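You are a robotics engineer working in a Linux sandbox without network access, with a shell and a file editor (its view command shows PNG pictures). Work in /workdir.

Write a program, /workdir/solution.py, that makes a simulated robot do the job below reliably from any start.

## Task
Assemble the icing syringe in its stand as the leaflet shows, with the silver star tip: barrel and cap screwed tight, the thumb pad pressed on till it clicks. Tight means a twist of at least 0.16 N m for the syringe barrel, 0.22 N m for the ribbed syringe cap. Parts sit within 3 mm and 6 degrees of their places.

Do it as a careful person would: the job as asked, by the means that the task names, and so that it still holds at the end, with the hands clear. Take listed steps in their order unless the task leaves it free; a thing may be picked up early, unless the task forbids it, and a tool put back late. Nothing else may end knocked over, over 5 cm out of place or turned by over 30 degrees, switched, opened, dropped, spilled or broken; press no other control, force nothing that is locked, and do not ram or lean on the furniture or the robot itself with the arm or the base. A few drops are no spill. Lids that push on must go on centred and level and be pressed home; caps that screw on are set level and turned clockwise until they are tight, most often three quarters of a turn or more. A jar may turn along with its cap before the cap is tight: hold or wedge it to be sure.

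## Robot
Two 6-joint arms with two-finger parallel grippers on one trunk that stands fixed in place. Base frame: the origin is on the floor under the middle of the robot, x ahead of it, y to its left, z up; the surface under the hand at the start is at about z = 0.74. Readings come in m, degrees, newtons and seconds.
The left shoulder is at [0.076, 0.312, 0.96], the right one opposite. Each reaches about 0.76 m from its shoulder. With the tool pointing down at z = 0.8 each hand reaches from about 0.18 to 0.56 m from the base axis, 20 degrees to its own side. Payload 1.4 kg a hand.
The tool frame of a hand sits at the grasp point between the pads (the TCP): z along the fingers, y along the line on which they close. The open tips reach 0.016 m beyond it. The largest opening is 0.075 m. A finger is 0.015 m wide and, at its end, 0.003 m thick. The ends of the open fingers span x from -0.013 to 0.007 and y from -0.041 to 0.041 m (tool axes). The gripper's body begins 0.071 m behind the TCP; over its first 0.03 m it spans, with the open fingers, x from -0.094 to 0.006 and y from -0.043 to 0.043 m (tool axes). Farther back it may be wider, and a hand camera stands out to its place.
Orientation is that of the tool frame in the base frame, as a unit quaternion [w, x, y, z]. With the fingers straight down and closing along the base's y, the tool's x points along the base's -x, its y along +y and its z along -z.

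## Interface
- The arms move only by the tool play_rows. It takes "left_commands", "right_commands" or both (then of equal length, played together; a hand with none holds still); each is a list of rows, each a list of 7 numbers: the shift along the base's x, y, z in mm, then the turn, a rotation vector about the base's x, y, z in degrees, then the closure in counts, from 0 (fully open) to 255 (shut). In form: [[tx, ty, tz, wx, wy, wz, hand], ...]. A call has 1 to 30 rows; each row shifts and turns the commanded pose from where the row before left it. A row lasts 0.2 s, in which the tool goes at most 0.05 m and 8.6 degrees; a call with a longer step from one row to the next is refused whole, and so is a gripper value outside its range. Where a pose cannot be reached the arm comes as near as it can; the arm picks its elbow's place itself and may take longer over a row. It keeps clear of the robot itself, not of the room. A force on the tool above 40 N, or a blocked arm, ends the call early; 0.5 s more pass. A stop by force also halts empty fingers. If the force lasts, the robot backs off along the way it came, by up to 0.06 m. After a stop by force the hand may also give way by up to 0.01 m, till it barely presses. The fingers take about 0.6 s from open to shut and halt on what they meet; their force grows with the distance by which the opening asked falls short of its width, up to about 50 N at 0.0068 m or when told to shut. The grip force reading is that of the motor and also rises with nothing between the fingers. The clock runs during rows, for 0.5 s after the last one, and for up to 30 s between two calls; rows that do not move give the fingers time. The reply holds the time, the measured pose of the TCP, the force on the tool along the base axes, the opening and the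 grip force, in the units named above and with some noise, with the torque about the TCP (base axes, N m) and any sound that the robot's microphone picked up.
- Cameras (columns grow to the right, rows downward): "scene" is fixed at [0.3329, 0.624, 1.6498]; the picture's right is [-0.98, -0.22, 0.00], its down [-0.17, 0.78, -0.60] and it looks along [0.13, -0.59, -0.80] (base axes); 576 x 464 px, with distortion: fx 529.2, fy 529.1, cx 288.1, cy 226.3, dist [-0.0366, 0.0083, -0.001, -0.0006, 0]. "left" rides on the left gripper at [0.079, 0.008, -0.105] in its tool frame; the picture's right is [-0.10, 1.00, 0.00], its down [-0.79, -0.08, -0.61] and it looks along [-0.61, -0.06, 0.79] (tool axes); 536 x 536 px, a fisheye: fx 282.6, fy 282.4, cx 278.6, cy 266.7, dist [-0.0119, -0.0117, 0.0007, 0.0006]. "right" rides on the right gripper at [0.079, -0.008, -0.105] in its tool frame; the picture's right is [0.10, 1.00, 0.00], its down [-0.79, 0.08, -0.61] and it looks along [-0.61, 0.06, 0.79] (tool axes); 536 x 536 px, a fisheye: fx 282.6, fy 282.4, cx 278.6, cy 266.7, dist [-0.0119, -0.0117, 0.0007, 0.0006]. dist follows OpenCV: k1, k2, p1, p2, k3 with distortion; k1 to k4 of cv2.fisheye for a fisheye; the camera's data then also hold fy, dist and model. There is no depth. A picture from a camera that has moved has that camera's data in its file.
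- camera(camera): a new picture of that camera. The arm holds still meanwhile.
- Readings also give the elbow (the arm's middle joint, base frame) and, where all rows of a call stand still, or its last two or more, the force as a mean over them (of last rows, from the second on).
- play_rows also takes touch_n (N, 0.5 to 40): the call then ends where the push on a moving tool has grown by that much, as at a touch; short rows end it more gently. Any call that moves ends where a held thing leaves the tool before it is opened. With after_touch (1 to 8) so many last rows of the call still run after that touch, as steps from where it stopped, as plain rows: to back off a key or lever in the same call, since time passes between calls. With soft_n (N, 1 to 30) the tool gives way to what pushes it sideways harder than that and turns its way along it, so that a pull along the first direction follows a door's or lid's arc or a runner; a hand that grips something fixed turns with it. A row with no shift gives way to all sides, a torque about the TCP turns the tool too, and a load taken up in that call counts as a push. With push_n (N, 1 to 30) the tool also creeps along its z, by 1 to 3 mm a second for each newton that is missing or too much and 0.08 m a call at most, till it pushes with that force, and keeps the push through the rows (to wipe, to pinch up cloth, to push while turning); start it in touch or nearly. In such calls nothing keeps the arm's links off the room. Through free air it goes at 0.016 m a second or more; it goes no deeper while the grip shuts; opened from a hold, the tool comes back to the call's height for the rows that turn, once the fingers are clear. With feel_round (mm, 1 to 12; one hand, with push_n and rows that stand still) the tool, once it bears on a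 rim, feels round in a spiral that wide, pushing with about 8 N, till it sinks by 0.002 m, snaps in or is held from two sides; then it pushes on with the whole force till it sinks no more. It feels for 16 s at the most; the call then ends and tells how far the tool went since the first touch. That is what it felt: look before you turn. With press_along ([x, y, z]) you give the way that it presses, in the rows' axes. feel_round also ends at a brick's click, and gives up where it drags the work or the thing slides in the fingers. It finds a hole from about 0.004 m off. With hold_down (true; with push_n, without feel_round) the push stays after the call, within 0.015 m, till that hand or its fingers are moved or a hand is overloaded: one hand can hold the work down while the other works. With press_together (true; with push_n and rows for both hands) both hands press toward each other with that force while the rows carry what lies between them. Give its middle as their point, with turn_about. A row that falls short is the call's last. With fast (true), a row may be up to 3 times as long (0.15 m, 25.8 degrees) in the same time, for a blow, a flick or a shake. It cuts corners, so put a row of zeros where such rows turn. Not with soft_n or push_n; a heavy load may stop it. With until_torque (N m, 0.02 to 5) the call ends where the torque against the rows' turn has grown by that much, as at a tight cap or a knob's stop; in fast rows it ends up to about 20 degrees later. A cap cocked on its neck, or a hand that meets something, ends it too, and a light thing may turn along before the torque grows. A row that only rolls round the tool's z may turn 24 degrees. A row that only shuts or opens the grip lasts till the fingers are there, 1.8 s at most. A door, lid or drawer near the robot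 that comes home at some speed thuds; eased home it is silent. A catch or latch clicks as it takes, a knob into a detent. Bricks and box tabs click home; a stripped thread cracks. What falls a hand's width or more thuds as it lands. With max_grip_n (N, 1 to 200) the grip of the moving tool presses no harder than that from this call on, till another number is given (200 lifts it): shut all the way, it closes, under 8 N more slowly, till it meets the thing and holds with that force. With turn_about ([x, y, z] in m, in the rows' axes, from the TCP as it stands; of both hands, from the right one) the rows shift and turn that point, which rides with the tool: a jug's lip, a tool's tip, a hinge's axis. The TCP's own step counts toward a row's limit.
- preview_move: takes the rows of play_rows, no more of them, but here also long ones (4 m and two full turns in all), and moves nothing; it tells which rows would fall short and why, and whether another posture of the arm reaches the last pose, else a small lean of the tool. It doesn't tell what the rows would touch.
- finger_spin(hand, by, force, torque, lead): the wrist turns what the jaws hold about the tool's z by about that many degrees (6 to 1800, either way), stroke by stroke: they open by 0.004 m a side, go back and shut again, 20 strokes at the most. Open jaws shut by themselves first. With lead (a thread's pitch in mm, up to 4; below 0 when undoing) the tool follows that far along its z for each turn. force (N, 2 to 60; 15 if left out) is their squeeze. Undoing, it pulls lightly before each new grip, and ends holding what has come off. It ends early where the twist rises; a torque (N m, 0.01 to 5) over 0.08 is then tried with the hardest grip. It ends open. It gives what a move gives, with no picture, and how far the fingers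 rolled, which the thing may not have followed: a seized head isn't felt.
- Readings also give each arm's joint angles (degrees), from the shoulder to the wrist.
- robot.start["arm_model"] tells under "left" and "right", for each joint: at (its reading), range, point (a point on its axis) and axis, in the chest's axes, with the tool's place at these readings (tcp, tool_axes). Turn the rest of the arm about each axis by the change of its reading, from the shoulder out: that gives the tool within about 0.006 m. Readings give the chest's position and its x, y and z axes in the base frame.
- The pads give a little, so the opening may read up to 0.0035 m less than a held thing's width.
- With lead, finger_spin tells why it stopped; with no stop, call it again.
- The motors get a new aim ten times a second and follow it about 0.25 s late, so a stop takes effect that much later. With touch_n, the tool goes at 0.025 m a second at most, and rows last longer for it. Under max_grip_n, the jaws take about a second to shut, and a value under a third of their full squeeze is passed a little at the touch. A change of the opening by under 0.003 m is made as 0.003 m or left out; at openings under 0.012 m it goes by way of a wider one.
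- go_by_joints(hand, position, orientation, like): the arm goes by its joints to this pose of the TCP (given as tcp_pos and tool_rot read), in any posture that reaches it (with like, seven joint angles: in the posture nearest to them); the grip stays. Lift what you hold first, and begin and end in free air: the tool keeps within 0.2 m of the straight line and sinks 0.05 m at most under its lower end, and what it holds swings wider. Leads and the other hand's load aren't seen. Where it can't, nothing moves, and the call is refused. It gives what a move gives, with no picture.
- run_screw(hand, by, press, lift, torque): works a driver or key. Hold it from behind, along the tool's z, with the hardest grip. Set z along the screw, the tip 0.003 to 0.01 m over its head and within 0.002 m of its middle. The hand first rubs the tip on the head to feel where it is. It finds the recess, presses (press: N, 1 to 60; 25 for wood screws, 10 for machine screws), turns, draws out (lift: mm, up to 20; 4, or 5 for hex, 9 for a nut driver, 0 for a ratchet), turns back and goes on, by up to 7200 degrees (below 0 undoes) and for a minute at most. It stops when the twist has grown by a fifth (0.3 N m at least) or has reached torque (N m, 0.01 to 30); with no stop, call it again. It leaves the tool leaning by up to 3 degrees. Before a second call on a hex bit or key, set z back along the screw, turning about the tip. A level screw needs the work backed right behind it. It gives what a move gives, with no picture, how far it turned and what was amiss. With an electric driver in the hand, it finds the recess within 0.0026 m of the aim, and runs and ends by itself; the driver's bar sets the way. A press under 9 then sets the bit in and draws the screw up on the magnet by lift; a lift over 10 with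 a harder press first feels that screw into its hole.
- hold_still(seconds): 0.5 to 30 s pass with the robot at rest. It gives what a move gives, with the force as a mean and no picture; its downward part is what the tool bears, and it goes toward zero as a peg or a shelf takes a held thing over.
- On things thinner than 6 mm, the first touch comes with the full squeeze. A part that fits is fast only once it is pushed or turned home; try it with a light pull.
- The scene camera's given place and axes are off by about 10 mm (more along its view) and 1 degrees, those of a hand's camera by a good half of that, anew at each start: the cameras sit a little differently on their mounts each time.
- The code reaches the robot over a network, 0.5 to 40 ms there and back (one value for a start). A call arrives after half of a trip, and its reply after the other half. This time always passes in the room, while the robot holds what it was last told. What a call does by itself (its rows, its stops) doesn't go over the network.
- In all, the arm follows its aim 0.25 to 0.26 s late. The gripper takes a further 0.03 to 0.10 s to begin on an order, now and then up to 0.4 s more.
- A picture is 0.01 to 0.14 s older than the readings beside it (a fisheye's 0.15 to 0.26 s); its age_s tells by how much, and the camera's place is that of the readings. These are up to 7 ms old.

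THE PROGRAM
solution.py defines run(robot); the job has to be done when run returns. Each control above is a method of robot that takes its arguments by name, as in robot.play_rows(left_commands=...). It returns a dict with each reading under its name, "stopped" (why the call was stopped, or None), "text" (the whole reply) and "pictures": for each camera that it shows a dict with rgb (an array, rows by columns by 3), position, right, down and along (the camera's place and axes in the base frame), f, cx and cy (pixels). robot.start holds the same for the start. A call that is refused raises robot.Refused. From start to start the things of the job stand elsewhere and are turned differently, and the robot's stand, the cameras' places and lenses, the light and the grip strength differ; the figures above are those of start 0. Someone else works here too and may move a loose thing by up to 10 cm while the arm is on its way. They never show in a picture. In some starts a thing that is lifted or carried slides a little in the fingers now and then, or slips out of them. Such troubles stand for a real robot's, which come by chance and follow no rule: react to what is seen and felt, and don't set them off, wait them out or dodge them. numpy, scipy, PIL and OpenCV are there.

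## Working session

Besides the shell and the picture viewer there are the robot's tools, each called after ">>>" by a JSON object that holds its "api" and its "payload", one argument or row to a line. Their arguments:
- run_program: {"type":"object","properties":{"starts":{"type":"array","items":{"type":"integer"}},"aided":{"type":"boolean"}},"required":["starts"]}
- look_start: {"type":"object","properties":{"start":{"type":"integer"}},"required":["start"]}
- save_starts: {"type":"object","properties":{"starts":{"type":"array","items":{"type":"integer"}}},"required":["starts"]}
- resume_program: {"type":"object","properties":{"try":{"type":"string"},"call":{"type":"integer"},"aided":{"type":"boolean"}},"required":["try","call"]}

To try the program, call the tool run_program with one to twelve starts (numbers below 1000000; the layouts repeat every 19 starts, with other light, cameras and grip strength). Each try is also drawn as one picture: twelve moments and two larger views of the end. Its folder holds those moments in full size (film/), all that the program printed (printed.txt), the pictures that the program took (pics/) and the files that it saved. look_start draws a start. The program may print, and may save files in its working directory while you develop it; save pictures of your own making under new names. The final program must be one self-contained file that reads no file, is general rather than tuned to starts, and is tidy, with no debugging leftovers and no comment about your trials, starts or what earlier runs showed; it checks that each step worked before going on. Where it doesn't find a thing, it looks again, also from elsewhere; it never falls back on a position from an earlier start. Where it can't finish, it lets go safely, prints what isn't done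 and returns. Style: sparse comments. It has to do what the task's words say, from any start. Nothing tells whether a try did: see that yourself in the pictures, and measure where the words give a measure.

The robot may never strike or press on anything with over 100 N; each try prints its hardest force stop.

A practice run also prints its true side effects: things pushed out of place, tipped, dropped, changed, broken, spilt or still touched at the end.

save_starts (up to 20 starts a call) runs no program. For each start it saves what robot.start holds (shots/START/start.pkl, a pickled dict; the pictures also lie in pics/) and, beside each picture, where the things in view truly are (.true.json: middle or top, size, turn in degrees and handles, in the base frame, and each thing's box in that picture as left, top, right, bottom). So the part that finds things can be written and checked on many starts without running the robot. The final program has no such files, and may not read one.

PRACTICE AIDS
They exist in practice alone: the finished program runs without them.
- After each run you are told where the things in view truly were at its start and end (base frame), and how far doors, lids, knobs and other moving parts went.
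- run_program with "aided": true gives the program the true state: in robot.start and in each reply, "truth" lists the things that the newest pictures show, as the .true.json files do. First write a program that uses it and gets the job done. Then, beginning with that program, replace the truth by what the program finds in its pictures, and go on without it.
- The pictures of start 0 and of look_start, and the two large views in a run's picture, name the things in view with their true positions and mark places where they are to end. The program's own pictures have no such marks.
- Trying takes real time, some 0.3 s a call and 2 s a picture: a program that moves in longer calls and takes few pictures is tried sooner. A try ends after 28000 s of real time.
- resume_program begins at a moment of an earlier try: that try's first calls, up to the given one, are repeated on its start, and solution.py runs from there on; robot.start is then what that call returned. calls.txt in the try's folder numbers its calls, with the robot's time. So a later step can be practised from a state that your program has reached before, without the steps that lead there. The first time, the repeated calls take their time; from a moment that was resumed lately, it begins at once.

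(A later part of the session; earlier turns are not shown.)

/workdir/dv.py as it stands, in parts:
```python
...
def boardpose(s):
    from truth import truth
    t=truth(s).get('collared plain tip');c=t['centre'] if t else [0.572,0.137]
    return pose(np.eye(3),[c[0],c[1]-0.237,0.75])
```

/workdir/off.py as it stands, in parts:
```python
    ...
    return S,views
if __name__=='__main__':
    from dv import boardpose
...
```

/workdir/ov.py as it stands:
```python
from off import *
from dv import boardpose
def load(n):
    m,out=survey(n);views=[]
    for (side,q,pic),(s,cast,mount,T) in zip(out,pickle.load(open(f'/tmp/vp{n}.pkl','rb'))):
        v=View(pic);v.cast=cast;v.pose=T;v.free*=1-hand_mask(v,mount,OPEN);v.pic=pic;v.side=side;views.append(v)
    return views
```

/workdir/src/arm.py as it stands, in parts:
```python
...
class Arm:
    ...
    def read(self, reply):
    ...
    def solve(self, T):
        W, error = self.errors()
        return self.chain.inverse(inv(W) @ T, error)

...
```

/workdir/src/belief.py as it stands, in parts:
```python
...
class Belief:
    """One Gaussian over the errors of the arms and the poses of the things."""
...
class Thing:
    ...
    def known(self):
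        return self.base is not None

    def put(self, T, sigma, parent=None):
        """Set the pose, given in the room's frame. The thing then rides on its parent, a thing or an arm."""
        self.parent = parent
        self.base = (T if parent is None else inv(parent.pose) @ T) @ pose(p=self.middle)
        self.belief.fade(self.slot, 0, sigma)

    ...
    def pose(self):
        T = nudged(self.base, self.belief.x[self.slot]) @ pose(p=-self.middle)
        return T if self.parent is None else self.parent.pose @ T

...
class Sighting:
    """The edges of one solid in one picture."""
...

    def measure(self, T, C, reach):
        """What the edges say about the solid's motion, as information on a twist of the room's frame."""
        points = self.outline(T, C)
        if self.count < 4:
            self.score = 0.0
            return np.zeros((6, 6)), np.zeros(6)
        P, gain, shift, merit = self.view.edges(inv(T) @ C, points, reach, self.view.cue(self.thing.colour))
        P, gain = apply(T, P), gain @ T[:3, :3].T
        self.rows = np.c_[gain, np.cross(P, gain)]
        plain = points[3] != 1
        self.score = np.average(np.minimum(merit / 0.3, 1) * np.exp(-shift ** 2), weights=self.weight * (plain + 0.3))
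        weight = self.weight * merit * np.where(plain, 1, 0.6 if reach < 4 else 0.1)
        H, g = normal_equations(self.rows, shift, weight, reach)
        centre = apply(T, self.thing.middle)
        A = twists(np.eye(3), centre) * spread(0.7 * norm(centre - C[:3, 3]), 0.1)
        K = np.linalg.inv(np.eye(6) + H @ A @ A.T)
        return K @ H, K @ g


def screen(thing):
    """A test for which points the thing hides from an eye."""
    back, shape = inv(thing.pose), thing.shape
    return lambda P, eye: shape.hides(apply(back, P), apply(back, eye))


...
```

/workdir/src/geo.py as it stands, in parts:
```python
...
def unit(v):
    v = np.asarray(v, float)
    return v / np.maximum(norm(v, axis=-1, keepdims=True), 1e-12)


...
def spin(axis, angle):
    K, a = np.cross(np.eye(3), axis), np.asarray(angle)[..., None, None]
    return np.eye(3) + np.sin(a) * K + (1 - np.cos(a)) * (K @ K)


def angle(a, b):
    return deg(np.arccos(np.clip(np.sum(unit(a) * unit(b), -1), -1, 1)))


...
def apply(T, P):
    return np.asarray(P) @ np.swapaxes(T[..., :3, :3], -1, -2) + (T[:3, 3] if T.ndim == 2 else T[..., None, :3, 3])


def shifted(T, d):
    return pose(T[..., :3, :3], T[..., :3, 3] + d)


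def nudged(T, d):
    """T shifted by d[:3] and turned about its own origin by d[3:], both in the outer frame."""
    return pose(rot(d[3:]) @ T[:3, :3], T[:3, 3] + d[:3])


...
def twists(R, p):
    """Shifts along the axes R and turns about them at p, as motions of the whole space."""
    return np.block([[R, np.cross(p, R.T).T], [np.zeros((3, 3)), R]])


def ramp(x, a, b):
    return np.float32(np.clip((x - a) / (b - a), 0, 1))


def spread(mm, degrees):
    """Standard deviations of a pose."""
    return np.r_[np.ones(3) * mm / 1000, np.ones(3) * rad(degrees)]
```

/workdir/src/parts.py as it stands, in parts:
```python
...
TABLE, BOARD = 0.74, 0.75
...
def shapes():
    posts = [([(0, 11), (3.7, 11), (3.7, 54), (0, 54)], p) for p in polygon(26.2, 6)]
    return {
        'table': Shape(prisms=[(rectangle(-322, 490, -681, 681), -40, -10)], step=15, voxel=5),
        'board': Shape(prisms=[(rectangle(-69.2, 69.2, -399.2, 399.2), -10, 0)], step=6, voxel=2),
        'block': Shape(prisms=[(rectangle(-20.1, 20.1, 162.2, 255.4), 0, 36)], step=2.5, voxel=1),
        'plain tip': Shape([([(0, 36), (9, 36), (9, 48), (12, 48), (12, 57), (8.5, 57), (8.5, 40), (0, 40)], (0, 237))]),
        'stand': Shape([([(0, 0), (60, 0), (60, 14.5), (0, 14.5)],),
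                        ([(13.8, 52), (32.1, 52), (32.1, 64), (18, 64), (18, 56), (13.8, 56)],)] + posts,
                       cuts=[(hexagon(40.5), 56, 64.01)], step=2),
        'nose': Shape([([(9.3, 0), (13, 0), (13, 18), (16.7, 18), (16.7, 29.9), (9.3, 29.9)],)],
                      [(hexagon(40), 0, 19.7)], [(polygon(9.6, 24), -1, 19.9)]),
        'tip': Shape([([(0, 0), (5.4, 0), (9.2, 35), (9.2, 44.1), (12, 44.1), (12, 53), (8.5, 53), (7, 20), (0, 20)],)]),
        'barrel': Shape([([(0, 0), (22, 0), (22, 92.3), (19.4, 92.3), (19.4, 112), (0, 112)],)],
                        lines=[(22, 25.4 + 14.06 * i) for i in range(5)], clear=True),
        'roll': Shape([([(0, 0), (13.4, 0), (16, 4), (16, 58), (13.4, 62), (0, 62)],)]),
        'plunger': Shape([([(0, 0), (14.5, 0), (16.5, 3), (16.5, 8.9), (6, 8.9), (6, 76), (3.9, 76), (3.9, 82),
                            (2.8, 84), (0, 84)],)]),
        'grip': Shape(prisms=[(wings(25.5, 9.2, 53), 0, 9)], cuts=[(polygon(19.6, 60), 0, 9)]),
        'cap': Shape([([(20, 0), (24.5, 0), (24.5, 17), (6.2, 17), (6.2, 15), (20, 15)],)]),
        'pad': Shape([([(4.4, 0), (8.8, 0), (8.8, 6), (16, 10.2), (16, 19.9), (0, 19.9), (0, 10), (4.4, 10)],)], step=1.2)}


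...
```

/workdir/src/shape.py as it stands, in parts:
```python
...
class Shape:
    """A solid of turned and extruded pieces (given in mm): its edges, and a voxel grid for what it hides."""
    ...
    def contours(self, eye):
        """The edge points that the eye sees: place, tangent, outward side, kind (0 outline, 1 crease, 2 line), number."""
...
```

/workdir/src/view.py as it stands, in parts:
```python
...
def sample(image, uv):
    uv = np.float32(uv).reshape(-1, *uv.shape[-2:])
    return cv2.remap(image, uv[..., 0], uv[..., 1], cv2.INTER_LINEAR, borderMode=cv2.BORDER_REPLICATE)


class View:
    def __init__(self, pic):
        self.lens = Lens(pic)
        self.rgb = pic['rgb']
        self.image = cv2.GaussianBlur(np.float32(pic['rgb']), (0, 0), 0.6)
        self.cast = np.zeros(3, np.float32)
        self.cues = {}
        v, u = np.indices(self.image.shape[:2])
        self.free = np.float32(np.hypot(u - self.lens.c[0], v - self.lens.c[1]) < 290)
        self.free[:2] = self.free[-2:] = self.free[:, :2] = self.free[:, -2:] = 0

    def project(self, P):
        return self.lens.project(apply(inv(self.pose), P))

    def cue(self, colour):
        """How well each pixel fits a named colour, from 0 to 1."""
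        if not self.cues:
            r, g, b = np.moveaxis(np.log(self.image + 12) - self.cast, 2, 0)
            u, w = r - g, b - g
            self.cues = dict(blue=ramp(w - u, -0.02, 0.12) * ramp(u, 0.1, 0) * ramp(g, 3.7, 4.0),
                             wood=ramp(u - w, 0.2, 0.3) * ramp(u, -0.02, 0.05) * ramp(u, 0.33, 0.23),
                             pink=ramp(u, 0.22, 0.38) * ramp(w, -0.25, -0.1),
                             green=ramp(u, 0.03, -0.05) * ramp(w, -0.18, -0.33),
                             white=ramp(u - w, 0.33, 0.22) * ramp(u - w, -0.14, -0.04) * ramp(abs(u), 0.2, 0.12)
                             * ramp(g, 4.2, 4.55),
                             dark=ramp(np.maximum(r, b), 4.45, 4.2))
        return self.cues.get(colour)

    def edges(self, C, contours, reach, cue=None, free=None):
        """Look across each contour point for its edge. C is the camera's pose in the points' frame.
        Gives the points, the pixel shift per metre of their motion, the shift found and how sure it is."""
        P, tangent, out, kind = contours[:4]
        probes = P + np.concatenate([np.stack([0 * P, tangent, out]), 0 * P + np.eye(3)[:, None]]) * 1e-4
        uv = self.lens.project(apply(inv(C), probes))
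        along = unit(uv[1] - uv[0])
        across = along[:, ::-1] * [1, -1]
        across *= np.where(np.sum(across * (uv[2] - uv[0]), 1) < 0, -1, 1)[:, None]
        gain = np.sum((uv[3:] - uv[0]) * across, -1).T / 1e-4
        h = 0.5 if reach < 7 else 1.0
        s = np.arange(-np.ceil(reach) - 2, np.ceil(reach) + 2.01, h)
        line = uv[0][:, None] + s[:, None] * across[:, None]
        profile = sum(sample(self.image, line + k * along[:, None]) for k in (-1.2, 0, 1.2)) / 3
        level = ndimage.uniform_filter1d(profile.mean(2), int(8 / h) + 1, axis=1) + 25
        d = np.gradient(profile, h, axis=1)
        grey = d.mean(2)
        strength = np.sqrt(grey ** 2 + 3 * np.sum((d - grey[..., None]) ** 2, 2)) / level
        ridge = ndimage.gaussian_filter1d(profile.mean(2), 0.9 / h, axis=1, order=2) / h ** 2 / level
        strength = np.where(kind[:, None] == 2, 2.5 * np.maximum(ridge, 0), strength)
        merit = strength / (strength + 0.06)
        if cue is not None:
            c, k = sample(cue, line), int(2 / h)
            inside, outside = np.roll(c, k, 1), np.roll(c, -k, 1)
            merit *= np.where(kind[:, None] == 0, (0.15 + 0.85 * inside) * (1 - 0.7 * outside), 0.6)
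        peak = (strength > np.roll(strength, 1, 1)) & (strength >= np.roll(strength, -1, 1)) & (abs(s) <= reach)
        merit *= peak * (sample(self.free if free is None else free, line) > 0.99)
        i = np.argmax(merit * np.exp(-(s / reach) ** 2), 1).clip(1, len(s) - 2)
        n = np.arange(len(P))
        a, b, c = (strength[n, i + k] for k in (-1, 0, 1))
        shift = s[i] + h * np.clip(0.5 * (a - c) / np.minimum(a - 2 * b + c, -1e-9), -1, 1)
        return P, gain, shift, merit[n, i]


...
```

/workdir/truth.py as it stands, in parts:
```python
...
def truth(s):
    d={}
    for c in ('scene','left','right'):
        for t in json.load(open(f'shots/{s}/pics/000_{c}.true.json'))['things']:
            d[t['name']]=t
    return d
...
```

View /workdir/v/a.png

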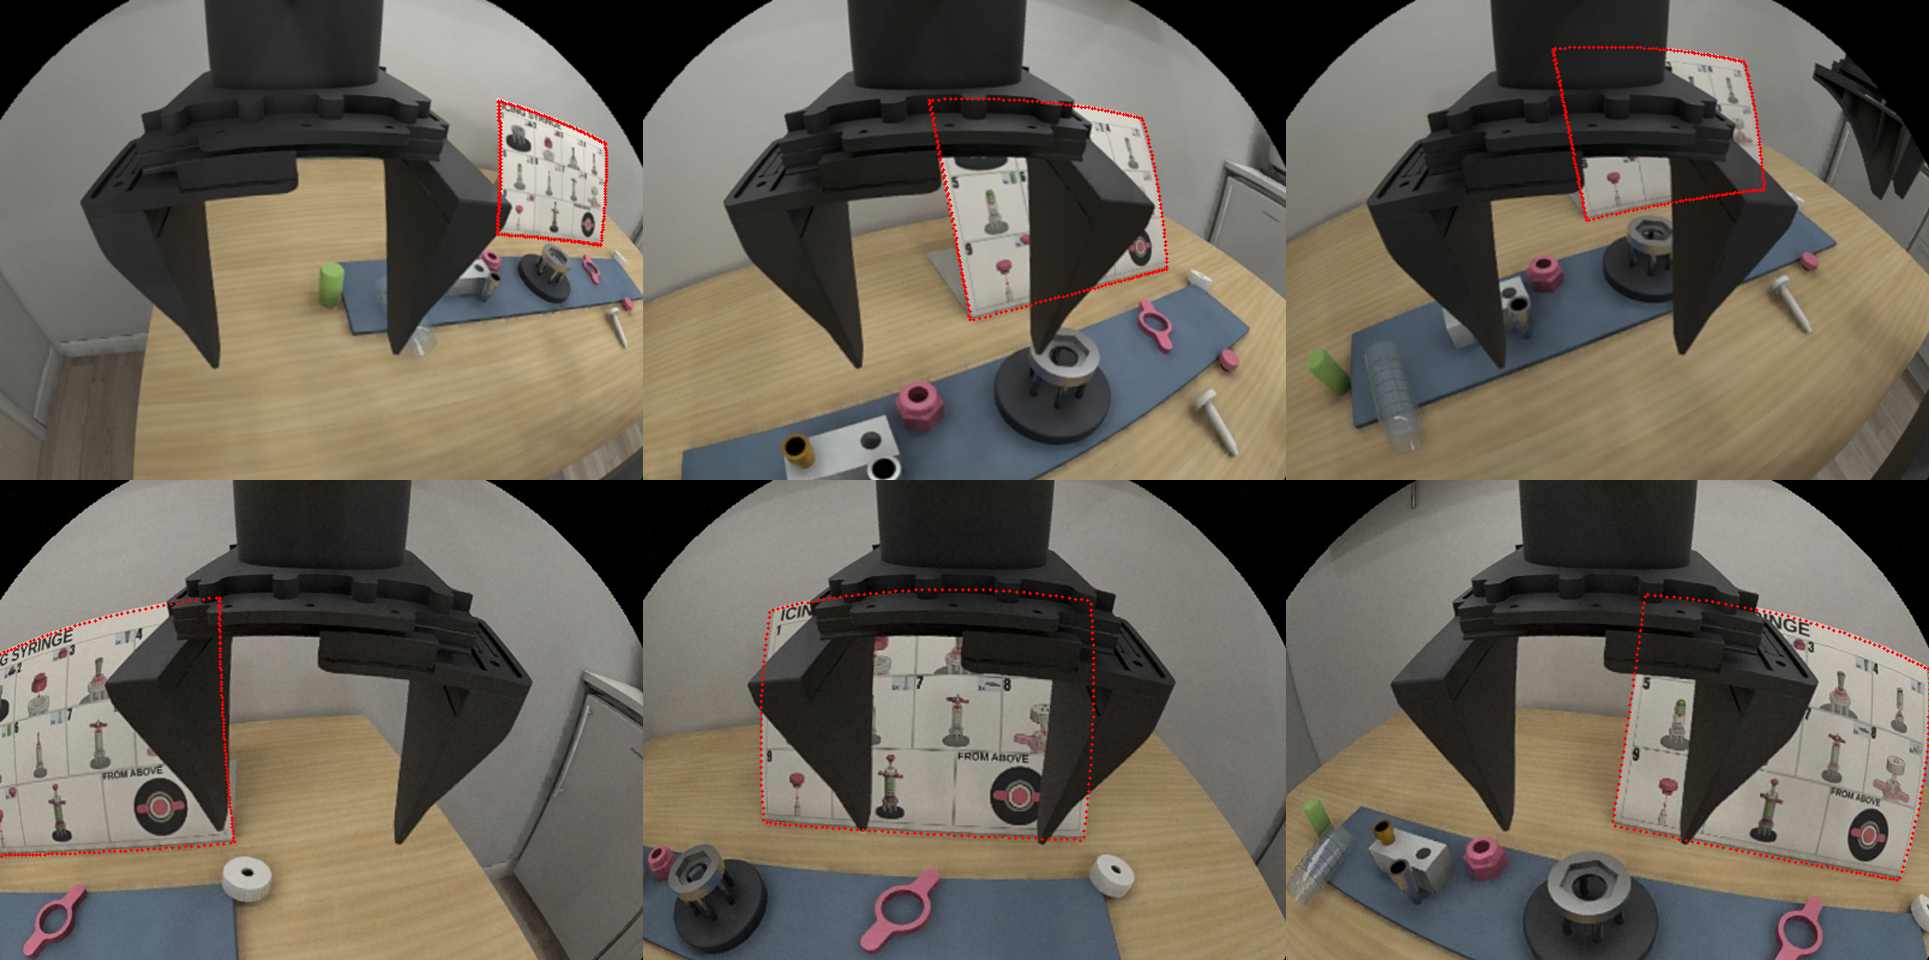

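```bash
cd /workdir; export OMP_NUM_THREADS=1; python - <<'E'
p='src/parts.py';s=open(p).read()
s=s.replace("""        'stand': Shape(""","""        'leaflet': Shape(prisms=[([(0, 0), (5, 0), (136, 262), (132, 265)], -210, 210)], step=8, voxel=2),
        'stand': Shape(""")
s=s[:s.index("COLOURS")]+"""COLOURS = {'table': 'wood', 'board': 'blue', 'block': 'odd', 'leaflet': 'odd', 'stand': 'odd', 'nose': 'pink',
           'barrel': 'odd', 'roll': 'green', 'plunger': 'white', 'grip': 'pink', 'cap': 'white', 'pad': 'pink'}
"""
open(p,'w').write(s)
p='src/view.py';s=open(p).read()
a=s.index("    def cue(");b=s.index("    def edges(")
s=s[:a]+'''    def cue(self, colour):
        """How well each pixel fits a named colour, from 0 to 1. Odd is whatever is neither board nor table."""
        if not self.cues:
            r, g, b = np.moveaxis(np.log(self.image + 12) - self.cast, 2, 0)
            u, w = r - g, b - g
            self.cues = dict(blue=ramp(w - u, -0.02, 0.12) * ramp(u, 0.1, 0) * ramp(g, 3.7, 4.0),
                             wood=ramp(u - w, 0.2, 0.3) * ramp(u, -0.02, 0.05) * ramp(u, 0.33, 0.23),
                             pink=ramp(u, 0.22, 0.38) * ramp(w, -0.25, -0.1),
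                             green=ramp(u, 0.03, -0.05) * ramp(w, -0.18, -0.33),
                             white=ramp(u - w, 0.33, 0.22) * ramp(u - w, -0.14, -0.04) * ramp(abs(u), 0.2, 0.12)
                             * ramp(g, 4.2, 4.55), odd=1)
            tone = cv2.GaussianBlur(np.dstack([u, w, g]), (0, 0), 0.8)
            for ground, usual in (('blue', [-0.11, 0.1, 4.5]), ('wood', [0.13, -0.26, 5.0])):
                bare = tone[::3, ::3][(self.cues[ground] * self.free)[::3, ::3] > 0.9]
                d = tone - np.float32(np.median(bare, 0) if len(bare) > 100 else usual)
                self.cues['odd'] *= np.maximum.reduce([ramp(np.hypot(d[..., 0], d[..., 1]), 0.04, 0.1),
                                                       ramp(d[..., 2], 0.25, 0.4), ramp(d[..., 2], -0.6, -0.9)])
        return self.cues.get(colour)

    def grain(self):
        """Edge strength and direction (as a doubled angle), blurred to allow for a coarse search."""
        if 'grain' not in self.cues:
            log = np.log(self.image + 25)
            gx, gy = (cv2.Sobel(log, -1, *d, scale=0.125) for d in ((1, 0), (0, 1)))
            size = np.sqrt(np.mean(gx * gx + gy * gy, 2))
            field = np.dstack([np.mean(gx * gx - gy * gy, 2), np.mean(2 * gx * gy, 2)])
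            self.cues['grain'] = cv2.GaussianBlur(field / (size * (size + 0.04) + 1e-6)[..., None], (0, 0), 1.5)
        return self.cues['grain']

    def frame(self, C, contours):
        """Contour points as pixels, with their outward direction and their pixel shift per metre of motion."""
        P, tangent, out = contours[:3]
        probes = P + np.concatenate([np.stack([0 * P, tangent, out]), 0 * P + np.eye(3)[:, None]]) * 1e-4
        uv = self.lens.project(apply(inv(C), probes))
        across = unit(uv[1] - uv[0])[:, ::-1] * [1, -1]
        across *= np.where(np.sum(across * (uv[2] - uv[0]), 1) < 0, -1, 1)[:, None]
        return uv[0], across, np.sum((uv[3:] - uv[0]) * across, -1).T / 1e-4

'''+s[b:]
a=s.index("        P, tangent, out, kind = contours[:4]");b=s.index("        h = 0.5 if")
s=s[:a]+"        uv, across, gain = self.frame(C, contours)\n        along, kind = across[:, ::-1] * [1, -1], contours[3]\n"+s[b:]
s=s.replace("line = uv[0][:, None]","line = uv[:, None]").replace("n = np.arange(len(P))","n = np.arange(len(uv))").replace("return P, gain, shift, merit[n, i]","return contours[0], gain, shift, merit[n, i]")
s=s.replace("cue=None, free=None","cue=None").replace("self.free if free is None else free","self.free")
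open(p,'w').write(s)
p='src/belief.py';s=open(p).read()
s=s.replace("""        self.score = np.average(np.minimum(merit / 0.3, 1) * np.exp(-shift ** 2), weights=self.weight * (plain + 0.3))
""","")
s=s.replace("""        A = twists(np.eye(3), centre) * spread(0.7 * norm(centre - C[:3, 3]), 0.1)
        K = np.linalg.inv(np.eye(6) + H @ A @ A.T)
""","""        A = twists(np.eye(3), centre) * spread(0.7 * norm(centre - C[:3, 3]), 0.1)
        K = np.linalg.inv(np.eye(6) + H @ A @ A.T)
        left = shift - self.rows @ np.linalg.solve(H + np.linalg.inv(play ** 2 * A @ A.T), g)
        self.score = np.average(np.minimum(merit / 0.3, 1) * np.exp(-left ** 2), weights=self.weight * (plain + 0.3))
""").replace("def measure(self, T, C, reach):","def measure(self, T, C, reach, play=1):")
open(p,'w').write(s)
E
cat > src/find.py <<'E'
from belief import *

ROUND, HALF = range(0, 360, 15), range(0, 180, 15)
RESTS = {'stand': [(0, [0, 20, 40])],
         'grip': [(0, HALF)],
         'nose': [(0, [0, 20, 40]), (180, [0, 20, 40]), (90, ROUND[::2])],
         'pad': [(0, [0]), (180, [0]), (53, ROUND[::2])],
         'roll': [(0, [0]), (90, HALF)],
         'cap': [(0, [0]), (180, [0]), (90, ROUND[::2])],
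         'plunger': [(0, [0]), (99, ROUND), (66, ROUND)],
         'barrel': [(90, ROUND), (0, [0]), (180, [0])],
         'tip': [(0, [0]), (82, ROUND), (180, [0])]}


def grid(*axes):
    return np.stack(np.meshgrid(*axes, indexing='ij'), -1).reshape(-1, len(axes))


class Search:
    """Looks for things in a set of pictures whose viewpoints are known."""
    AXES = np.arange(0.22, 0.8, 0.006), np.arange(-0.66, 0.66, 0.006), [0.746, 0.756, 0.766, 0.778, 0.79]

    def __init__(self, views, known):
        self.views, self.known = views, []
        self.unclaimed = [v.free.copy() for v in views]
        self.pixels = [v.project(grid(*self.AXES).reshape(len(self.AXES[0]), -1, 3)) for v in views]
        self.seen = sum(sample(v.free, uv) for v, uv in zip(views, self.pixels))
        self.filled = np.exp(-0.8 * sum(sample(v.free * (1 - v.cue('odd')), uv) for v, uv in zip(views, self.pixels)))
        for thing in known:
            self.claim(thing)

    def claim(self, thing):
        if thing.name != 'table':
            self.known.append(thing)
        if thing.name not in ('table', 'board'):
            for view, mask in zip(self.views, self.unclaimed):
                hull = cv2.convexHull(np.int32(view.project(apply(thing.pose, thing.shape.skin[:800]))))
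                cv2.fillConvexPoly(mask, hull, 0)
                cv2.polylines(mask, [hull], True, 0, 5)

    def places(self, thing, count):
        """The likeliest spots of the table for a part."""
        votes = sum(sample(v.cue(thing.colour or 'odd') * mask, uv) for v, mask, uv in zip(self.views, self.unclaimed, self.pixels))
        votes = (votes * self.filled / (self.seen + 2)).reshape([len(a) for a in self.AXES])
        votes = ndimage.gaussian_filter(np.sum(votes ** 2, 2), 0.35 * thing.size / 0.006)
        peaks = np.argwhere((votes == ndimage.maximum_filter(votes, 5)) & (votes > 0.08 * votes.max() + 1e-4))
        peaks = peaks[np.argsort(-votes[tuple(peaks.T)])[:count]]
        return [np.array([self.AXES[0][i], self.AXES[1][j], 0.765]) for i, j in peaks]

    def nearest(self, thing, place, count=5):
        around = place + grid(*[[-0.4 * thing.size, 0.4 * thing.size]] * 2, [0])
        merit = [sample(v.free + mask, v.project(around)).mean() / norm(place - v.pose[:3, 3])
                 for v, mask in zip(self.views, self.unclaimed)]
        return [i for i in np.argsort(merit)[::-1][:count] if merit[i] > 0.5]

    def slide(self, thing, T, shifts, chosen):
        """The shift of pose T at which the thing's outline fits best, and how well."""
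        total, weight = np.zeros(len(shifts)), np.full(len(shifts), 0.5)
        for i in chosen:
            view, C = self.views[i], inv(T) @ self.views[i].pose
            points = thing.shape.contours(C[:3, 3])
            points = [v[points[3] != 1 if thing.colour else slice(None)] for v in points]
            points = [v[::len(v) // 50 + 1] for v in points]
            across = np.float32(view.frame(C, points)[1])
            uv = view.project(apply(T, points[0]) + shifts[:, None])
            turn = np.stack([across[:, 0] ** 2 - across[:, 1] ** 2, 2 * across.prod(1)], 1)
            cue = view.cue(thing.colour or 'odd')
            fit = np.sum(sample(view.grain(), uv) * turn, 2)
            step = sum(sample(cue, uv - k * across) - sample(cue, uv + k * across) for k in (1.5, 4)) / 2
            seen = 0.7 * sample(self.unclaimed[i], uv) + 0.3 * sample(view.free, uv)
            total += np.mean(seen * (2 * fit + step * (points[3] == 0)), 1)
            weight += seen.mean(1)
        best = np.argmax(total / weight)
        return total[best] / weight[best], shifted(T, shifts[best])

    def refine(self, thing, T, chosen, sigma, reaches=(9, 7, 5, 4, 3, 3, 3)):
        """Fit the edges in all chosen pictures. Gives the share of edges that were found, and the pose."""
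        screens = [screen(t) for t in self.known if not t.shape.clear and
                   (t.name == 'board' or norm(t.centre - apply(T, thing.middle)) < t.size + thing.size + 0.08)]
        sightings = [Sighting(self.views[i], thing, screens) for i in chosen]
        start, x = T @ pose(p=thing.middle), np.zeros(6)
        for reach in reaches:
            A = twists(np.eye(3), apply(T, thing.middle))
            H, g = map(sum, zip(*(s.measure(T, s.view.pose, reach, 8) for s in sightings)))
            x += np.linalg.solve(A.T @ H @ A + np.diag(sigma ** -2), A.T @ g - x / sigma ** 2)
            T = nudged(start, x) @ pose(p=-thing.middle)
        counts = np.sqrt([s.count for s in sightings])
        return counts @ [s.score for s in sightings] / (counts.sum() + 3), T

    def leaflet(self, thing, board):
        shifts = grid(np.arange(-0.1, 0.1, 0.01), np.arange(-0.4, 0.4, 0.015), [0])
        centre = board.centre + [0.17, -0.1, -0.005]
        chosen = range(len(self.views))
        found = [self.slide(thing, pose(spin(Z, rad(a)) @ spin(X, np.pi / 2), centre), shifts, chosen) for a in range(-24, 25, 4)]
        T = max(found, key=lambda f: f[0])[1]
        return self.refine(thing, T, chosen, spread(np.array([20, 20, 1]), np.array([0.3, 0.3, 5])), (14, 10, 7, 5, 3, 3))

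    def part(self, thing):
        shifts = grid(*[np.linspace(-0.45, 0.45, 11) * thing.size] * 2, [0, BOARD - TABLE])
        best = 0, None
        for place in self.places(thing, 4):
            chosen = self.nearest(thing, place)
            found = []
            for tilt, turns in RESTS[thing.name] * bool(chosen):
                for turn in turns:
                    R = spin(Z, rad(turn)) @ spin(Y, rad(tilt))
                    skin = thing.shape.skin @ R.T
                    T = pose(R, [*(place - skin.mean(0))[:2], TABLE - skin[:, 2].min()])
                    found.append(self.slide(thing, T, shifts, chosen[:4]))
            found.sort(key=lambda f: -f[0])
            tried = []
            for fit, T in found[:4]:
                if fit > 0.75 * found[0][0]:
                    tried.append(self.refine(thing, T, chosen, spread(8, 15)))
            self.log.append((thing.name, np.round(place[:2], 2), np.round([f[0] for f in found[:4]], 2), np.round([f[0] for f in tried], 2)))
            best = max(tried + [best], key=lambda f: f[0])
        return best
E
cat > t10.py <<'E'
from ov import *
from find import *
NAMES={'stand':'syringe stand','nose':'six-sided syringe nose','tip':'collared star tip','barrel':'syringe barrel','roll':'chilled buttercream roll','plunger':'syringe plunger','grip':'winged finger grip','cap':'ribbed syringe cap','pad':'thumb pad'}
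SH=shapes()
def go(n,verbose=False):
    V=load(n);b=Belief();th={k:Thing(k,s,b) for k,s in SH.items()}
    for k in('table','board','block','plain tip'): th[k].put(boardpose(n),spread(0,0))
    t0=time.time();S=Search(V,[t for t in th.values() if t.known]);S.log=[]
    sc,T=S.leaflet(th['leaflet'],th['board']);th['leaflet'].put(T,spread(0,0));S.claim(th['leaflet'])
    out='%2d leaf %.2f '%(n,sc)
    for k in RESTS:
        sc,T=S.part(th[k]);t=truth(n)[NAMES[k]]
        if T is None: out+=' %s NONE'%k;continue
        th[k].put(T,spread(0,0));S.claim(th[k])
        e=norm(th[k].centre-t['centre'])*1000;tilt=angle(T[:3,2],Z);et=abs(tilt-t['tilt'])
        if k in('roll','grip'): et=min(et,abs(180-tilt-t['tilt']))
        out+=' %s %.2f %.0f/%.0f%s'%(k[:3],sc,e,et,'!!' if e>4 or et>6 else '')
    print(out,'%.0fs'%(time.time()-t0),flush=True)
    if verbose:
        for l in S.log: print('   ',*l)
    pickle.dump({k:t.pose for k,t in th.items() if t.known},open(f'/tmp/found{n}.pkl','wb'))
    return V,th
if __name__=='__main__':
    for n in map(int,sys.argv[1:]): go(n,len(sys.argv)<4)
E
python t10.py 0 7
```

```text
 0 leaf 0.61  sta 0.68 1/0 gri 0.85 2/0 nos 0.76 0/1 pad 0.67 6/171!! rol 0.80 1/0 cap 0.33 551/118!! plu 0.26 586/97!! bar 0.64 0/0 tip 0.38 928/87!! 27s
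    stand [0.51 0.05] [0.89 0.89 0.83] [0.68 0.68 0.58]
    stand [ 0.56 -0.66] [0.19 0.18 0.17] [0.12 0.13 0.13]
    stand [ 0.66 -0.66] [0.2  0.19 0.18] [0.16 0.16 0.15]
    stand [ 0.8  -0.66] [0.14 0.13 0.11] [0.16 0.16 0.15]
    grip [0.47 0.17] [0.34 0.32 0.31 0.26] [0.17 0.14 0.18 0.17]
    grip [ 0.57 -0.13] [1.42 0.92 0.88 0.7 ] [0.85]
    grip [ 0.63 -0.31] [0.33 0.3  0.27 0.27] [0.18 0.2  0.19 0.17]
    nose [0.46 0.17] [1.4  1.33 1.22 0.97] [0.76 0.76 0.58]
    nose [ 0.63 -0.31] [0.65 0.64 0.64 0.56] [0.22 0.23 0.2  0.24]
    pad [ 0.63 -0.31] [1.31 1.25 1.24 1.24] [0.67 0.58 0.6  0.61]
    roll [0.46 0.33] [1.53 0.63 0.53 0.51] [0.8]
    cap [ 0.8  -0.64] [0.26 0.25 0.24 0.23] [0.2  0.24 0.33 0.18]
    cap [ 0.67 -0.65] [0.37 0.36 0.35 0.3 ] [0.26 0.26 0.26 0.23]
    cap [ 0.56 -0.66] [0.33 0.32 0.3  0.27] [0.21 0.24 0.2  0.24]
    cap [ 0.73 -0.66] [0.25 0.24 0.23 0.23] [0.2  0.23 0.19 0.15]
    plunger [ 0.67 -0.66] [0.35 0.34 0.34 0.32] [0.2  0.19 0.18 0.2 ]
    plunger [ 0.56 -0.66] [0.31 0.29 0.27 0.26] [0.2  0.21 0.19 0.19]
    plunger [ 0.73 -0.66] [0.37 0.34 0.32 0.3 ] [0.21 0.2  0.23 0.21]
    plunger [ 0.61 -0.65] [0.39 0.36 0.35 0.35] [0.26 0.23 0.2  0.2 ]
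    barrel [ 0.54 -0.66] [0.26 0.23 0.2  0.19] [0.23 0.25 0.22]
    barrel [ 0.71 -0.66] [0.24 0.23 0.21 0.19] [0.25 0.26 0.21 0.26]
    barrel [ 0.45 -0.66] [0.26 0.2  0.17 0.14] [0.22 0.24]
    barrel [0.57 0.33] [0.31 0.31 0.28 0.26] [0.64 0.64 0.47 0.48]
    tip [ 0.56 -0.66] [0.17 0.17 0.15 0.15] [0.35 0.32 0.3  0.36]
    tip [ 0.7  -0.66] [0.21 0.2  0.16 0.16] [0.38 0.34 0.3  0.36]
    tip [ 0.48 -0.66] [0.15 0.14 0.13 0.13] [0.32 0.32 0.35 0.35]
    tip [ 0.49 -0.17] [0.41 0.41 0.39 0.38] [0.35 0.32 0.27 0.28]
 7 leaf 0.62  sta 0.69 1/0 gri 0.83 1/0 nos 0.72 1/0 pad 0.80 1/1 rol 0.79 1/0 cap 0.84 1/2 plu 0.29 397/36!! bar 0.64 2/0 tip 0.44 1019/86!! 27s
    stand [0.54 0.01] [0.71 0.71 0.7 ] [0.63 0.69 0.62]
    stand [0.47 0.42] [0.09 0.09 0.09] [0.13 0.12 0.1 ]
    stand [ 0.62 -0.66] [0.16 0.15 0.13] [0.15 0.15 0.16]
    stand [ 0.47 -0.3 ] [0.16 0.15 0.14] [0.1  0.09 0.11]
    grip [0.38 0.22] [0.46 0.35 0.34 0.34] [0.19 0.17 0.17]
    grip [ 0.47 -0.18] [1.64 0.86 0.85 0.61] [0.81]
    grip [ 0.48 -0.41] [0.26 0.25 0.25 0.24] [0.11 0.13 0.13 0.14]
    grip [ 0.51 -0.2 ] [1.67 0.9  0.9  0.68] [0.83]
    nose [0.38 0.22] [1.04 0.98 0.97 0.95] [0.72 0.42 0.63 0.46]
    nose [ 0.48 -0.41] [0.48 0.47 0.46 0.46] [0.19 0.19 0.18 0.2 ]
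    pad [ 0.48 -0.41] [1.48 1.44 1.43 1.34] [0.8  0.64 0.63 0.62]
    roll [0.59 0.39] [1.41 1.02 0.97 0.69] [0.79]
    cap [0.47 0.41] [0.33 0.27 0.27 0.27] [0.23 0.22 0.19 0.24]
    cap [ 0.47 -0.3 ] [1.88 1.32 0.82 0.76] [0.84]
    cap [ 0.63 -0.66] [0.4  0.37 0.37 0.36] [0.24 0.23 0.22 0.22]
    cap [ 0.68 -0.66] [0.29 0.28 0.28 0.26] [0.17 0.2  0.19 0.17]
    plunger [0.47 0.42] [0.32 0.32 0.3  0.3 ] [0.19 0.23 0.19 0.24]
    plunger [ 0.63 -0.66] [0.42 0.41 0.4  0.4 ] [0.29 0.14 0.2  0.25]
    plunger [0.63 0.65] [0.42 0.38 0.37 0.37] [0.27 0.18 0.16 0.17]
    plunger [ 0.43 -0.66] [0.41 0.37 0.36 0.36] [0.18 0.26 0.26 0.25]
    barrel [0.47 0.42] [0.45 0.4  0.29 0.28] [0.64 0.52]
    barrel [0.62 0.65] [0.26 0.25 0.23 0.22] [0.19 0.19 0.18 0.18]
    barrel [ 0.69 -0.66] [0.22 0.2  0.2  0.17] [0.23 0.21 0.21 0.17]
    barrel [ 0.53 -0.66] [0.26 0.22 0.21 0.19] [0.25 0.25 0.23]
    tip [ 0.68 -0.66] [0.28 0.27 0.26 0.23] [0.38 0.39 0.37 0.38]
    tip [0.62 0.65] [0.31 0.3  0.27 0.26] [0.38 0.33 0.34 0.34]
    tip [ 0.53 -0.66] [0.19 0.18 0.17 0.17] [0.44 0.3  0.34 0.38]
    tip [ 0.42 -0.66] [0.16 0.13 0.13 0.13] [0.3  0.23 0.28 0.39]
```

```bash
cd /workdir; export OMP_NUM_THREADS=1; python - <<'E'
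p='src/find.py';s=open(p).read()
s=s.replace("""    AXES = np.arange(0.22, 0.8, 0.006), np.arange(-0.66, 0.66, 0.006), [0.746, 0.756, 0.766, 0.778, 0.79]

    def __init__(self, views, known):
        self.views, self.known = views, []
""","""
    def __init__(self, views, known):
        self.views, self.known = views, []
        x, y, _ = known[0].pose[:3, 3]
        self.AXES = x + np.arange(-0.28, 0.27, 0.006), y + np.arange(-0.6, 0.6, 0.006), [0.746, 0.756, 0.766, 0.778, 0.79]
""").replace("self.AXES","self.axes")
s=s.replace("""            best = max(tried + [best], key=lambda f: f[0])
""","""            best = max(tried + [best], key=lambda f: f[0])
            if best[0] > 0.6:
                break
""")
open(p,'w').write(s)
E
python -m cProfile -s tottime t10.py 0 7 | head -70
```

```text
 0 leaf 0.61  sta 0.68 1/0 gri 0.85 2/0 nos 0.76 0/0 pad 0.77 2/1 rol 0.81 1/0 cap 0.83 2/3 plu 0.74 1/1 bar 0.64 0/0 tip 0.44 330/78!! 17s
    stand [0.52 0.05] [1.02 1.02 0.92] [0.68 0.68 0.58]
    grip [0.46 0.18] [0.36 0.34 0.33 0.29] [0.17 0.15 0.18 0.17]
    grip [ 0.58 -0.13] [1.4  0.94 0.92 0.68] [0.85]
    nose [0.46 0.18] [1.32 1.28 1.17 0.99] [0.76 0.76 0.59 0.51]
    pad [ 0.63 -0.3 ] [1.24 1.21 1.14 1.13] [0.67 0.77 0.62 0.61]
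    roll [0.46 0.33] [1.62 0.62 0.54 0.49] [0.81]
    cap [ 0.49 -0.17] [1.65 1.27 0.83 0.8 ] [0.83 0.56]
    plunger [0.58 0.32] [0.47 0.4  0.37 0.37] [0.28 0.25 0.23 0.26]
    plunger [ 0.57 -0.05] [1.19 0.69 0.59 0.55] [0.74]
    barrel [0.57 0.33] [0.34 0.3  0.27 0.24] [0.64 0.64 0.47]
    tip [ 0.45 -0.24] [0.24 0.22 0.22 0.2 ] [0.42 0.44 0.38 0.43]
    tip [ 0.45 -0.08] [0.24 0.2  0.2  0.19] [0.42 0.43 0.44 0.35]
    tip [ 0.45 -0.03] [0.26 0.24 0.23 0.23] [0.41 0.4  0.41 0.4 ]
    tip [ 0.45 -0.  ] [0.25 0.25 0.25 0.24] [0.41 0.38 0.38 0.35]
 7 leaf 0.62  sta 0.69 1/0 gri 0.81 1/0 nos 0.73 1/0 pad 0.80 1/1 rol 0.79 1/0 cap 0.84 1/2 plu 0.54 2/2 bar 0.52 3/20!! tip 0.56 1/1 21s
    stand [0.55 0.01] [0.78 0.76 0.76] [0.69 0.62 0.62]
    grip [0.38 0.22] [0.47 0.36 0.33 0.33] [0.19 0.17]
    grip [ 0.47 -0.18] [1.71 0.9  0.9  0.67] [0.81]
    nose [0.38 0.22] [1.04 0.99 0.97 0.96] [0.73 0.68 0.5  0.46]
    pad [ 0.48 -0.41] [1.47 1.45 1.45 1.34] [0.8  0.64 0.63 0.62]
    roll [0.59 0.39] [1.4  1.02 0.98 0.67] [0.79]
    cap [0.47 0.41] [0.33 0.28 0.27 0.27] [0.23 0.22 0.18 0.24]
    cap [ 0.47 -0.3 ] [1.89 1.32 0.82 0.76] [0.84]
    plunger [0.47 0.42] [0.32 0.31 0.29 0.29] [0.19 0.19 0.21 0.19]
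    plunger [ 0.74 -0.1 ] [0.55 0.47 0.46 0.43] [0.26 0.3  0.2  0.26]
    plunger [ 0.57 -0.28] [0.99 0.67 0.64 0.45] [0.54]
    barrel [0.47 0.42] [0.4  0.38 0.27 0.27] [0.45 0.52]
    barrel [ 0.74 -0.11] [0.28 0.24 0.22 0.2 ] [0.23 0.27 0.18]
    tip [ 0.7 -0.1] [0.36 0.34 0.31 0.3 ] [0.37 0.41 0.42 0.37]
    tip [0.4  0.33] [0.81 0.56 0.38 0.31] [0.56]
    tip [ 0.4  -0.11] [0.21 0.21 0.2  0.19] [0.35 0.29 0.37 0.19]
    tip [0.4  0.05] [0.21 0.2  0.19 0.18] [0.35 0.34 0.37 0.37]
         6011998 function calls (5868827 primitive calls) in 40.335 seconds

   Ordered by: internal time

   ncalls  tottime  percall  cumtime  percall filename:lineno(function)
    39649    5.279    0.000    5.279    0.000 {remap}
   176947    5.131    0.000    5.131    0.000 {method 'reduce' of 'numpy.ufunc' objects}
    11721    2.213    0.000    6.458    0.001 shape.py:89(hides)
    12367    2.121    0.000    4.797    0.000 lens.py:10(project)
    17139    1.981    0.000    3.063    0.000 shape.py:85(holds)
     5373    1.827    0.000    8.317    0.002 shape.py:100(contours)
    49597    1.542    0.000    1.681    0.000 geo.py:54(apply)
      743    1.377    0.002   18.421    0.025 find.py:57(slide)
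     3196    1.343    0.000    8.498    0.003 view.py:62(edges)
    65597    1.290    0.000    2.853    0.000 _linalg.py:2623(norm)
    37453    0.933    0.000    1.070    0.000 _methods.py:98(_clip)
    39649    0.723    0.000    6.045    0.000 view.py:5(sample)
     9384    0.592    0.000    2.624    0.000 find.py:70(<genexpr>)
    12367    0.579    0.000    0.735    0.000 _polynomial_impl.py:711(polyval)
     6324    0.546    0.000    2.287    0.000 view.py:53(frame)
    12784    0.461    0.000    1.469    0.000 view.py:70(<genexpr>)
     3221    0.425    0.000   17.607    0.005 belief.py:86(measure)
     6524    0.413    0.000    0.926    0.000 view.py:24(cue)
    16999    0.334    0.000    1.990    0.000 _methods.py:117(_mean)
    34783    0.317    0.000    0.974    0.000 geo.py:12(unit)
    20341    0.289    0.000    0.321    0.000 shape_base.py:380(stack)
    11853    0.279    0.000    0.410    0.000 function_base.py:26(linspace)
     3221    0.274    0.000    6.548    0.002 belief.py:68(outline)
     3196    0.266    0.000    0.367    0.000 _function_base_impl.py:994(gradient)
    22174    0.260    0.000    0.773    0.000 geo.py:49(inv)
    66786    0.255    0.000    0.384    0.000 numeric.py:1420(normalize_axis_tuple)
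    10806    0.252    0.000    0.337    0.000 numeric.py:1219(roll)
     8784    0.236    0.000    0.787    0.000 numeric.py:1556(cross)
      400    0.228    0.001    0.291    0.001 geo.py:82(ramp)
     3128    0.195    0.000    0.638    0.000 view.py:43(grain)
    27597    0.193    0.000    0.511    0.000 geo.py:42(pose)
     3232    0.183    0.000    0.183    0.000 {built-in method scipy.ndimage._nd_image.correlate1d}
```

```bash
cd /workdir; export OMP_NUM_THREADS=1; python - <<'E'
p='src/find.py';s=open(p).read()
a=s.index("    def claim(");b=s.index("    def nearest(")
s=s[:a]+'''    def claim(self, thing):
        if thing.name == 'table':
            return
        self.known.append(thing)
        for view, mask in zip(self.views, self.unclaimed):
            if thing.name == 'board':
                for uv in view.project(apply(thing.pose, thing.shape.P)):
                    cv2.circle(mask, np.int32(uv).tolist(), 5, 0, -1)
            else:
                hull = cv2.convexHull(np.int32(view.project(apply(thing.pose, thing.shape.skin[:800]))))
                cv2.fillConvexPoly(mask, hull, 0)
                cv2.polylines(mask, [hull], True, 0, 5)

    def places(self, thing, count):
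        """The likeliest spots of the table for a part."""
        votes, voters = 0, 1.5
        for view, mask, uv in zip(self.views, self.unclaimed, self.pixels):
            votes, voters = votes + sample(view.cue(thing.colour or 'odd') * mask, uv), voters + sample(mask, uv)
        votes = (votes * self.filled / voters).reshape([len(a) for a in self.axes])
        votes = ndimage.gaussian_filter(np.sum(votes ** 2, 2), 0.35 * thing.size / 0.006)
        peaks = np.argwhere((votes == ndimage.maximum_filter(votes, 5)) & (votes > 0.08 * votes.max() + 1e-4))
        peaks = peaks[np.argsort(-votes[tuple(peaks.T)])[:count]]
        return [np.array([self.axes[0][i], self.axes[1][j], 0.765]) for i, j in peaks]

'''+s[b:]
s=s.replace("        self.seen = sum(sample(v.free, uv) for v, uv in zip(views, self.pixels))\n","")
s=s.replace("[0.746, 0.756, 0.766, 0.778, 0.79]","np.arange(0.746, 0.805, 0.011)")
a=s.index("    def part(")
s=s[:a]+'''    def rivals(self, thing, T):
        """Poses that look much like the given one."""
        turns = [spin(X, np.pi)] * (thing.name in ('barrel', 'pad', 'nose', 'cap'))
        turns += [spin(Z, rad(a)) for a in (20, 40)] * (thing.name in ('nose', 'stand'))
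        return [T @ pose(R, thing.middle - R @ thing.middle) for R in [np.eye(3)] + turns]

    def part(self, thing):
        """The pose of a part and the share of its edges that were found."""
        shifts = grid(*[np.linspace(-0.45, 0.45, 11) * thing.size] * 2, [0, BOARD - TABLE])
        places = [(place, self.nearest(thing, place)) for place in self.places(thing, 3)]
        best = 0, None, None
        for tilt, turns in RESTS[thing.name]:
            found = []
            for R in spin(Z, rad(turns)) @ spin(Y, rad(tilt)):
                skin = thing.shape.skin @ R.T
                for place, chosen in places:
                    T = pose(R, [*(place - skin.mean(0))[:2], TABLE - skin[:, 2].min()])
                    found.append((*self.slide(thing, T, shifts, chosen[:4]), chosen))
            found.sort(key=lambda f: -f[0])
            tried = [(*self.refine(thing, T, chosen, spread(8, 15)), chosen) for fit, T, chosen in found[:3]
                     if chosen and fit > 0.75 * found[0][0]]
            self.log.append((thing.name, tilt, np.round([p[0][:2] for p in places], 2).tolist(), np.round([f[0] for f in found[:4]], 2), np.round([f[0] for f in tried], 2)))
            best = max(tried + [best], key=lambda f: f[0])
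            if best[0] > 0.7:
                break
        if best[1] is None:
            return 0, None
        tried = [self.refine(thing, T, best[2], spread(5, 10), (7, 5, 4, 3, 3)) for T in self.rivals(thing, best[1])]
        self.log.append(('   rivals', np.round([f[0] for f in tried], 2)))
        return max(tried + [best[:2]], key=lambda f: f[0])
'''
open(p,'w').write(s)
p='src/parts.py';s=open(p).read()
s=s.replace("[(0, 0), (5, 0), (136, 262), (132, 265)]","[(0, 0), (193, 0), (193, 3), (7, 3), (136, 262), (132, 265)]")
open(p,'w').write(s)
E
python t10.py 0 1 2 3 4 5 6 7 8 9 > /tmp/a.txt & python t10.py 10 11 12 13 14 15 16 17 18 > /tmp/b.txt; wait; cat /tmp/a.txt /tmp/b.txt
```

```text
 0 leaf 0.56  sta 0.68 1/0 gri 0.85 1/0 nos 0.76 0/0 pad 0.77 2/1 rol 0.81 1/0 cap 0.83 2/3 plu 0.74 1/1 bar 0.64 0/0 tip 0.68 1/1 13s
 1 leaf 0.56  sta 0.64 1/0 gri 0.81 2/0 nos 0.68 1/1 pad 0.73 1/1 rol 0.82 1/1 cap 0.83 2/2 plu 0.73 2/0 bar 0.63 1/0 tip 0.64 0/1 17s
 2 leaf 0.60  sta 0.69 1/0 gri 0.83 4/0 nos 0.74 1/1 pad 0.79 1/1 rol 0.78 1/0 cap 0.79 1/1 plu 0.72 3/0 bar 0.47 14/0!! tip 0.59 582/89!! 14s
 3 leaf 0.52  sta 0.66 1/0 gri 0.80 2/0 nos 0.71 1/0 pad 0.81 1/1 rol 0.82 1/0 cap 0.83 2/2 plu 0.61 3/1 bar 0.68 1/0 tip 0.62 0/1 18s
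 4 leaf 0.55  sta 0.67 1/0 gri 0.80 3/0 nos 0.75 1/1 pad 0.79 1/4 rol 0.85 1/0 cap 0.79 2/2 plu 0.72 2/0 bar 0.74 2/0 tip 0.57 1/2 16s
 5 leaf 0.58  sta 0.66 1/1 gri 0.83 2/0 nos 0.73 1/1 pad 0.82 0/1 rol 0.81 1/1 cap 0.82 2/2 plu 0.73 2/0 bar 0.65 1/1 tip 0.79 1/1 15s
 6 leaf 0.58  sta 0.66 1/0 gri 0.82 2/2 nos 0.72 1/1 pad 0.71 2/2 rol 0.85 1/1 cap 0.83 2/2 plu 0.29 534/69!! bar 0.66 1/1 tip 0.50 329/173!! 23s
 7 leaf 0.57  sta 0.68 1/0 gri 0.81 1/0 nos 0.73 1/0 pad 0.80 1/2 rol 0.79 1/0 cap 0.84 1/2 plu 0.54 2/2 bar 0.25 588/2!! tip 0.63 846/83!! 24s
 8 leaf 0.58  sta 0.65 1/0 gri 0.80 3/1 nos 0.69 1/0 pad 0.87 1/0 rol 0.81 1/1 cap 0.79 2/2 plu 0.62 2/1 bar 0.63 1/0 tip 0.69 1/0 24s
 9 leaf 0.56  sta 0.66 1/0 gri 0.76 1/1 nos 0.75 2/1 pad 0.84 1/1 rol 0.64 1/2 cap 0.81 1/1 plu 0.69 1/0 bar 0.65 1/0 tip 0.70 0/1 22s
10 leaf 0.61  sta 0.66 0/0 gri 0.85 3/0 nos 0.75 1/0 pad 0.70 2/1 rol 0.79 1/1 cap 0.82 1/1 plu 0.77 1/0 bar 0.59 1/0 tip 0.62 773/87!! 14s
11 leaf 0.54  sta 0.70 1/0 gri 0.78 1/1 nos 0.76 1/1 pad 0.83 2/2 rol 0.77 1/1 cap 0.81 2/2 plu 0.63 2/0 bar 0.27 540/7!! tip 0.59 720/87!! 15s
12 leaf 0.57  sta 0.62 1/0 gri 0.76 3/0 nos 0.70 0/1 pad 0.77 1/0 rol 0.75 1/1 cap 0.82 2/2 plu 0.68 3/1 bar 0.61 1/0 tip 0.59 2/1 20s
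13 leaf 0.54  sta 0.63 1/0 gri 0.81 1/1 nos 0.70 1/0 pad 0.75 1/1 rol 0.81 1/1 cap 0.82 2/1 plu 0.78 0/0 bar 0.55 1/0 tip 0.56 475/6!! 18s
14 leaf 0.56  sta 0.66 1/0 gri 0.81 2/0 nos 0.70 1/0 pad 0.80 0/1 rol 0.75 1/1 cap 0.84 1/2 plu 0.71 2/1 bar 0.60 1/0 tip 0.63 1/1 18s
15 leaf 0.56  sta 0.66 1/0 gri 0.80 2/0 nos 0.75 1/1 pad 0.75 1/0 rol 0.77 2/0 cap 0.83 2/2 plu 0.72 2/0 bar 0.63 0/0 tip 0.64 1/1 18s
16 leaf 0.52  sta 0.59 2/1 gri 0.83 6/1!! nos 0.74 1/0 pad 0.79 3/0 rol 0.83 1/0 cap 0.81 4/2!! plu 0.57 793/99!! bar 0.68 1/0 tip 0.45 280/86!! 20s
17 leaf 0.52  sta 0.64 1/0 gri 0.80 2/1 nos 0.72 1/1 pad 0.79 1/2 rol 0.78 1/0 cap 0.78 2/2 plu 0.69 1/0 bar 0.57 3/1 tip 0.61 789/86!! 22s
18 leaf 0.49  sta 0.63 1/0 gri 0.76 3/1 nos 0.61 1/0 pad 0.75 1/1 rol 0.78 1/1 cap 0.81 2/2 plu 0.69 3/0 bar 0.60 1/0 tip 0.56 830/89!! 23s
```

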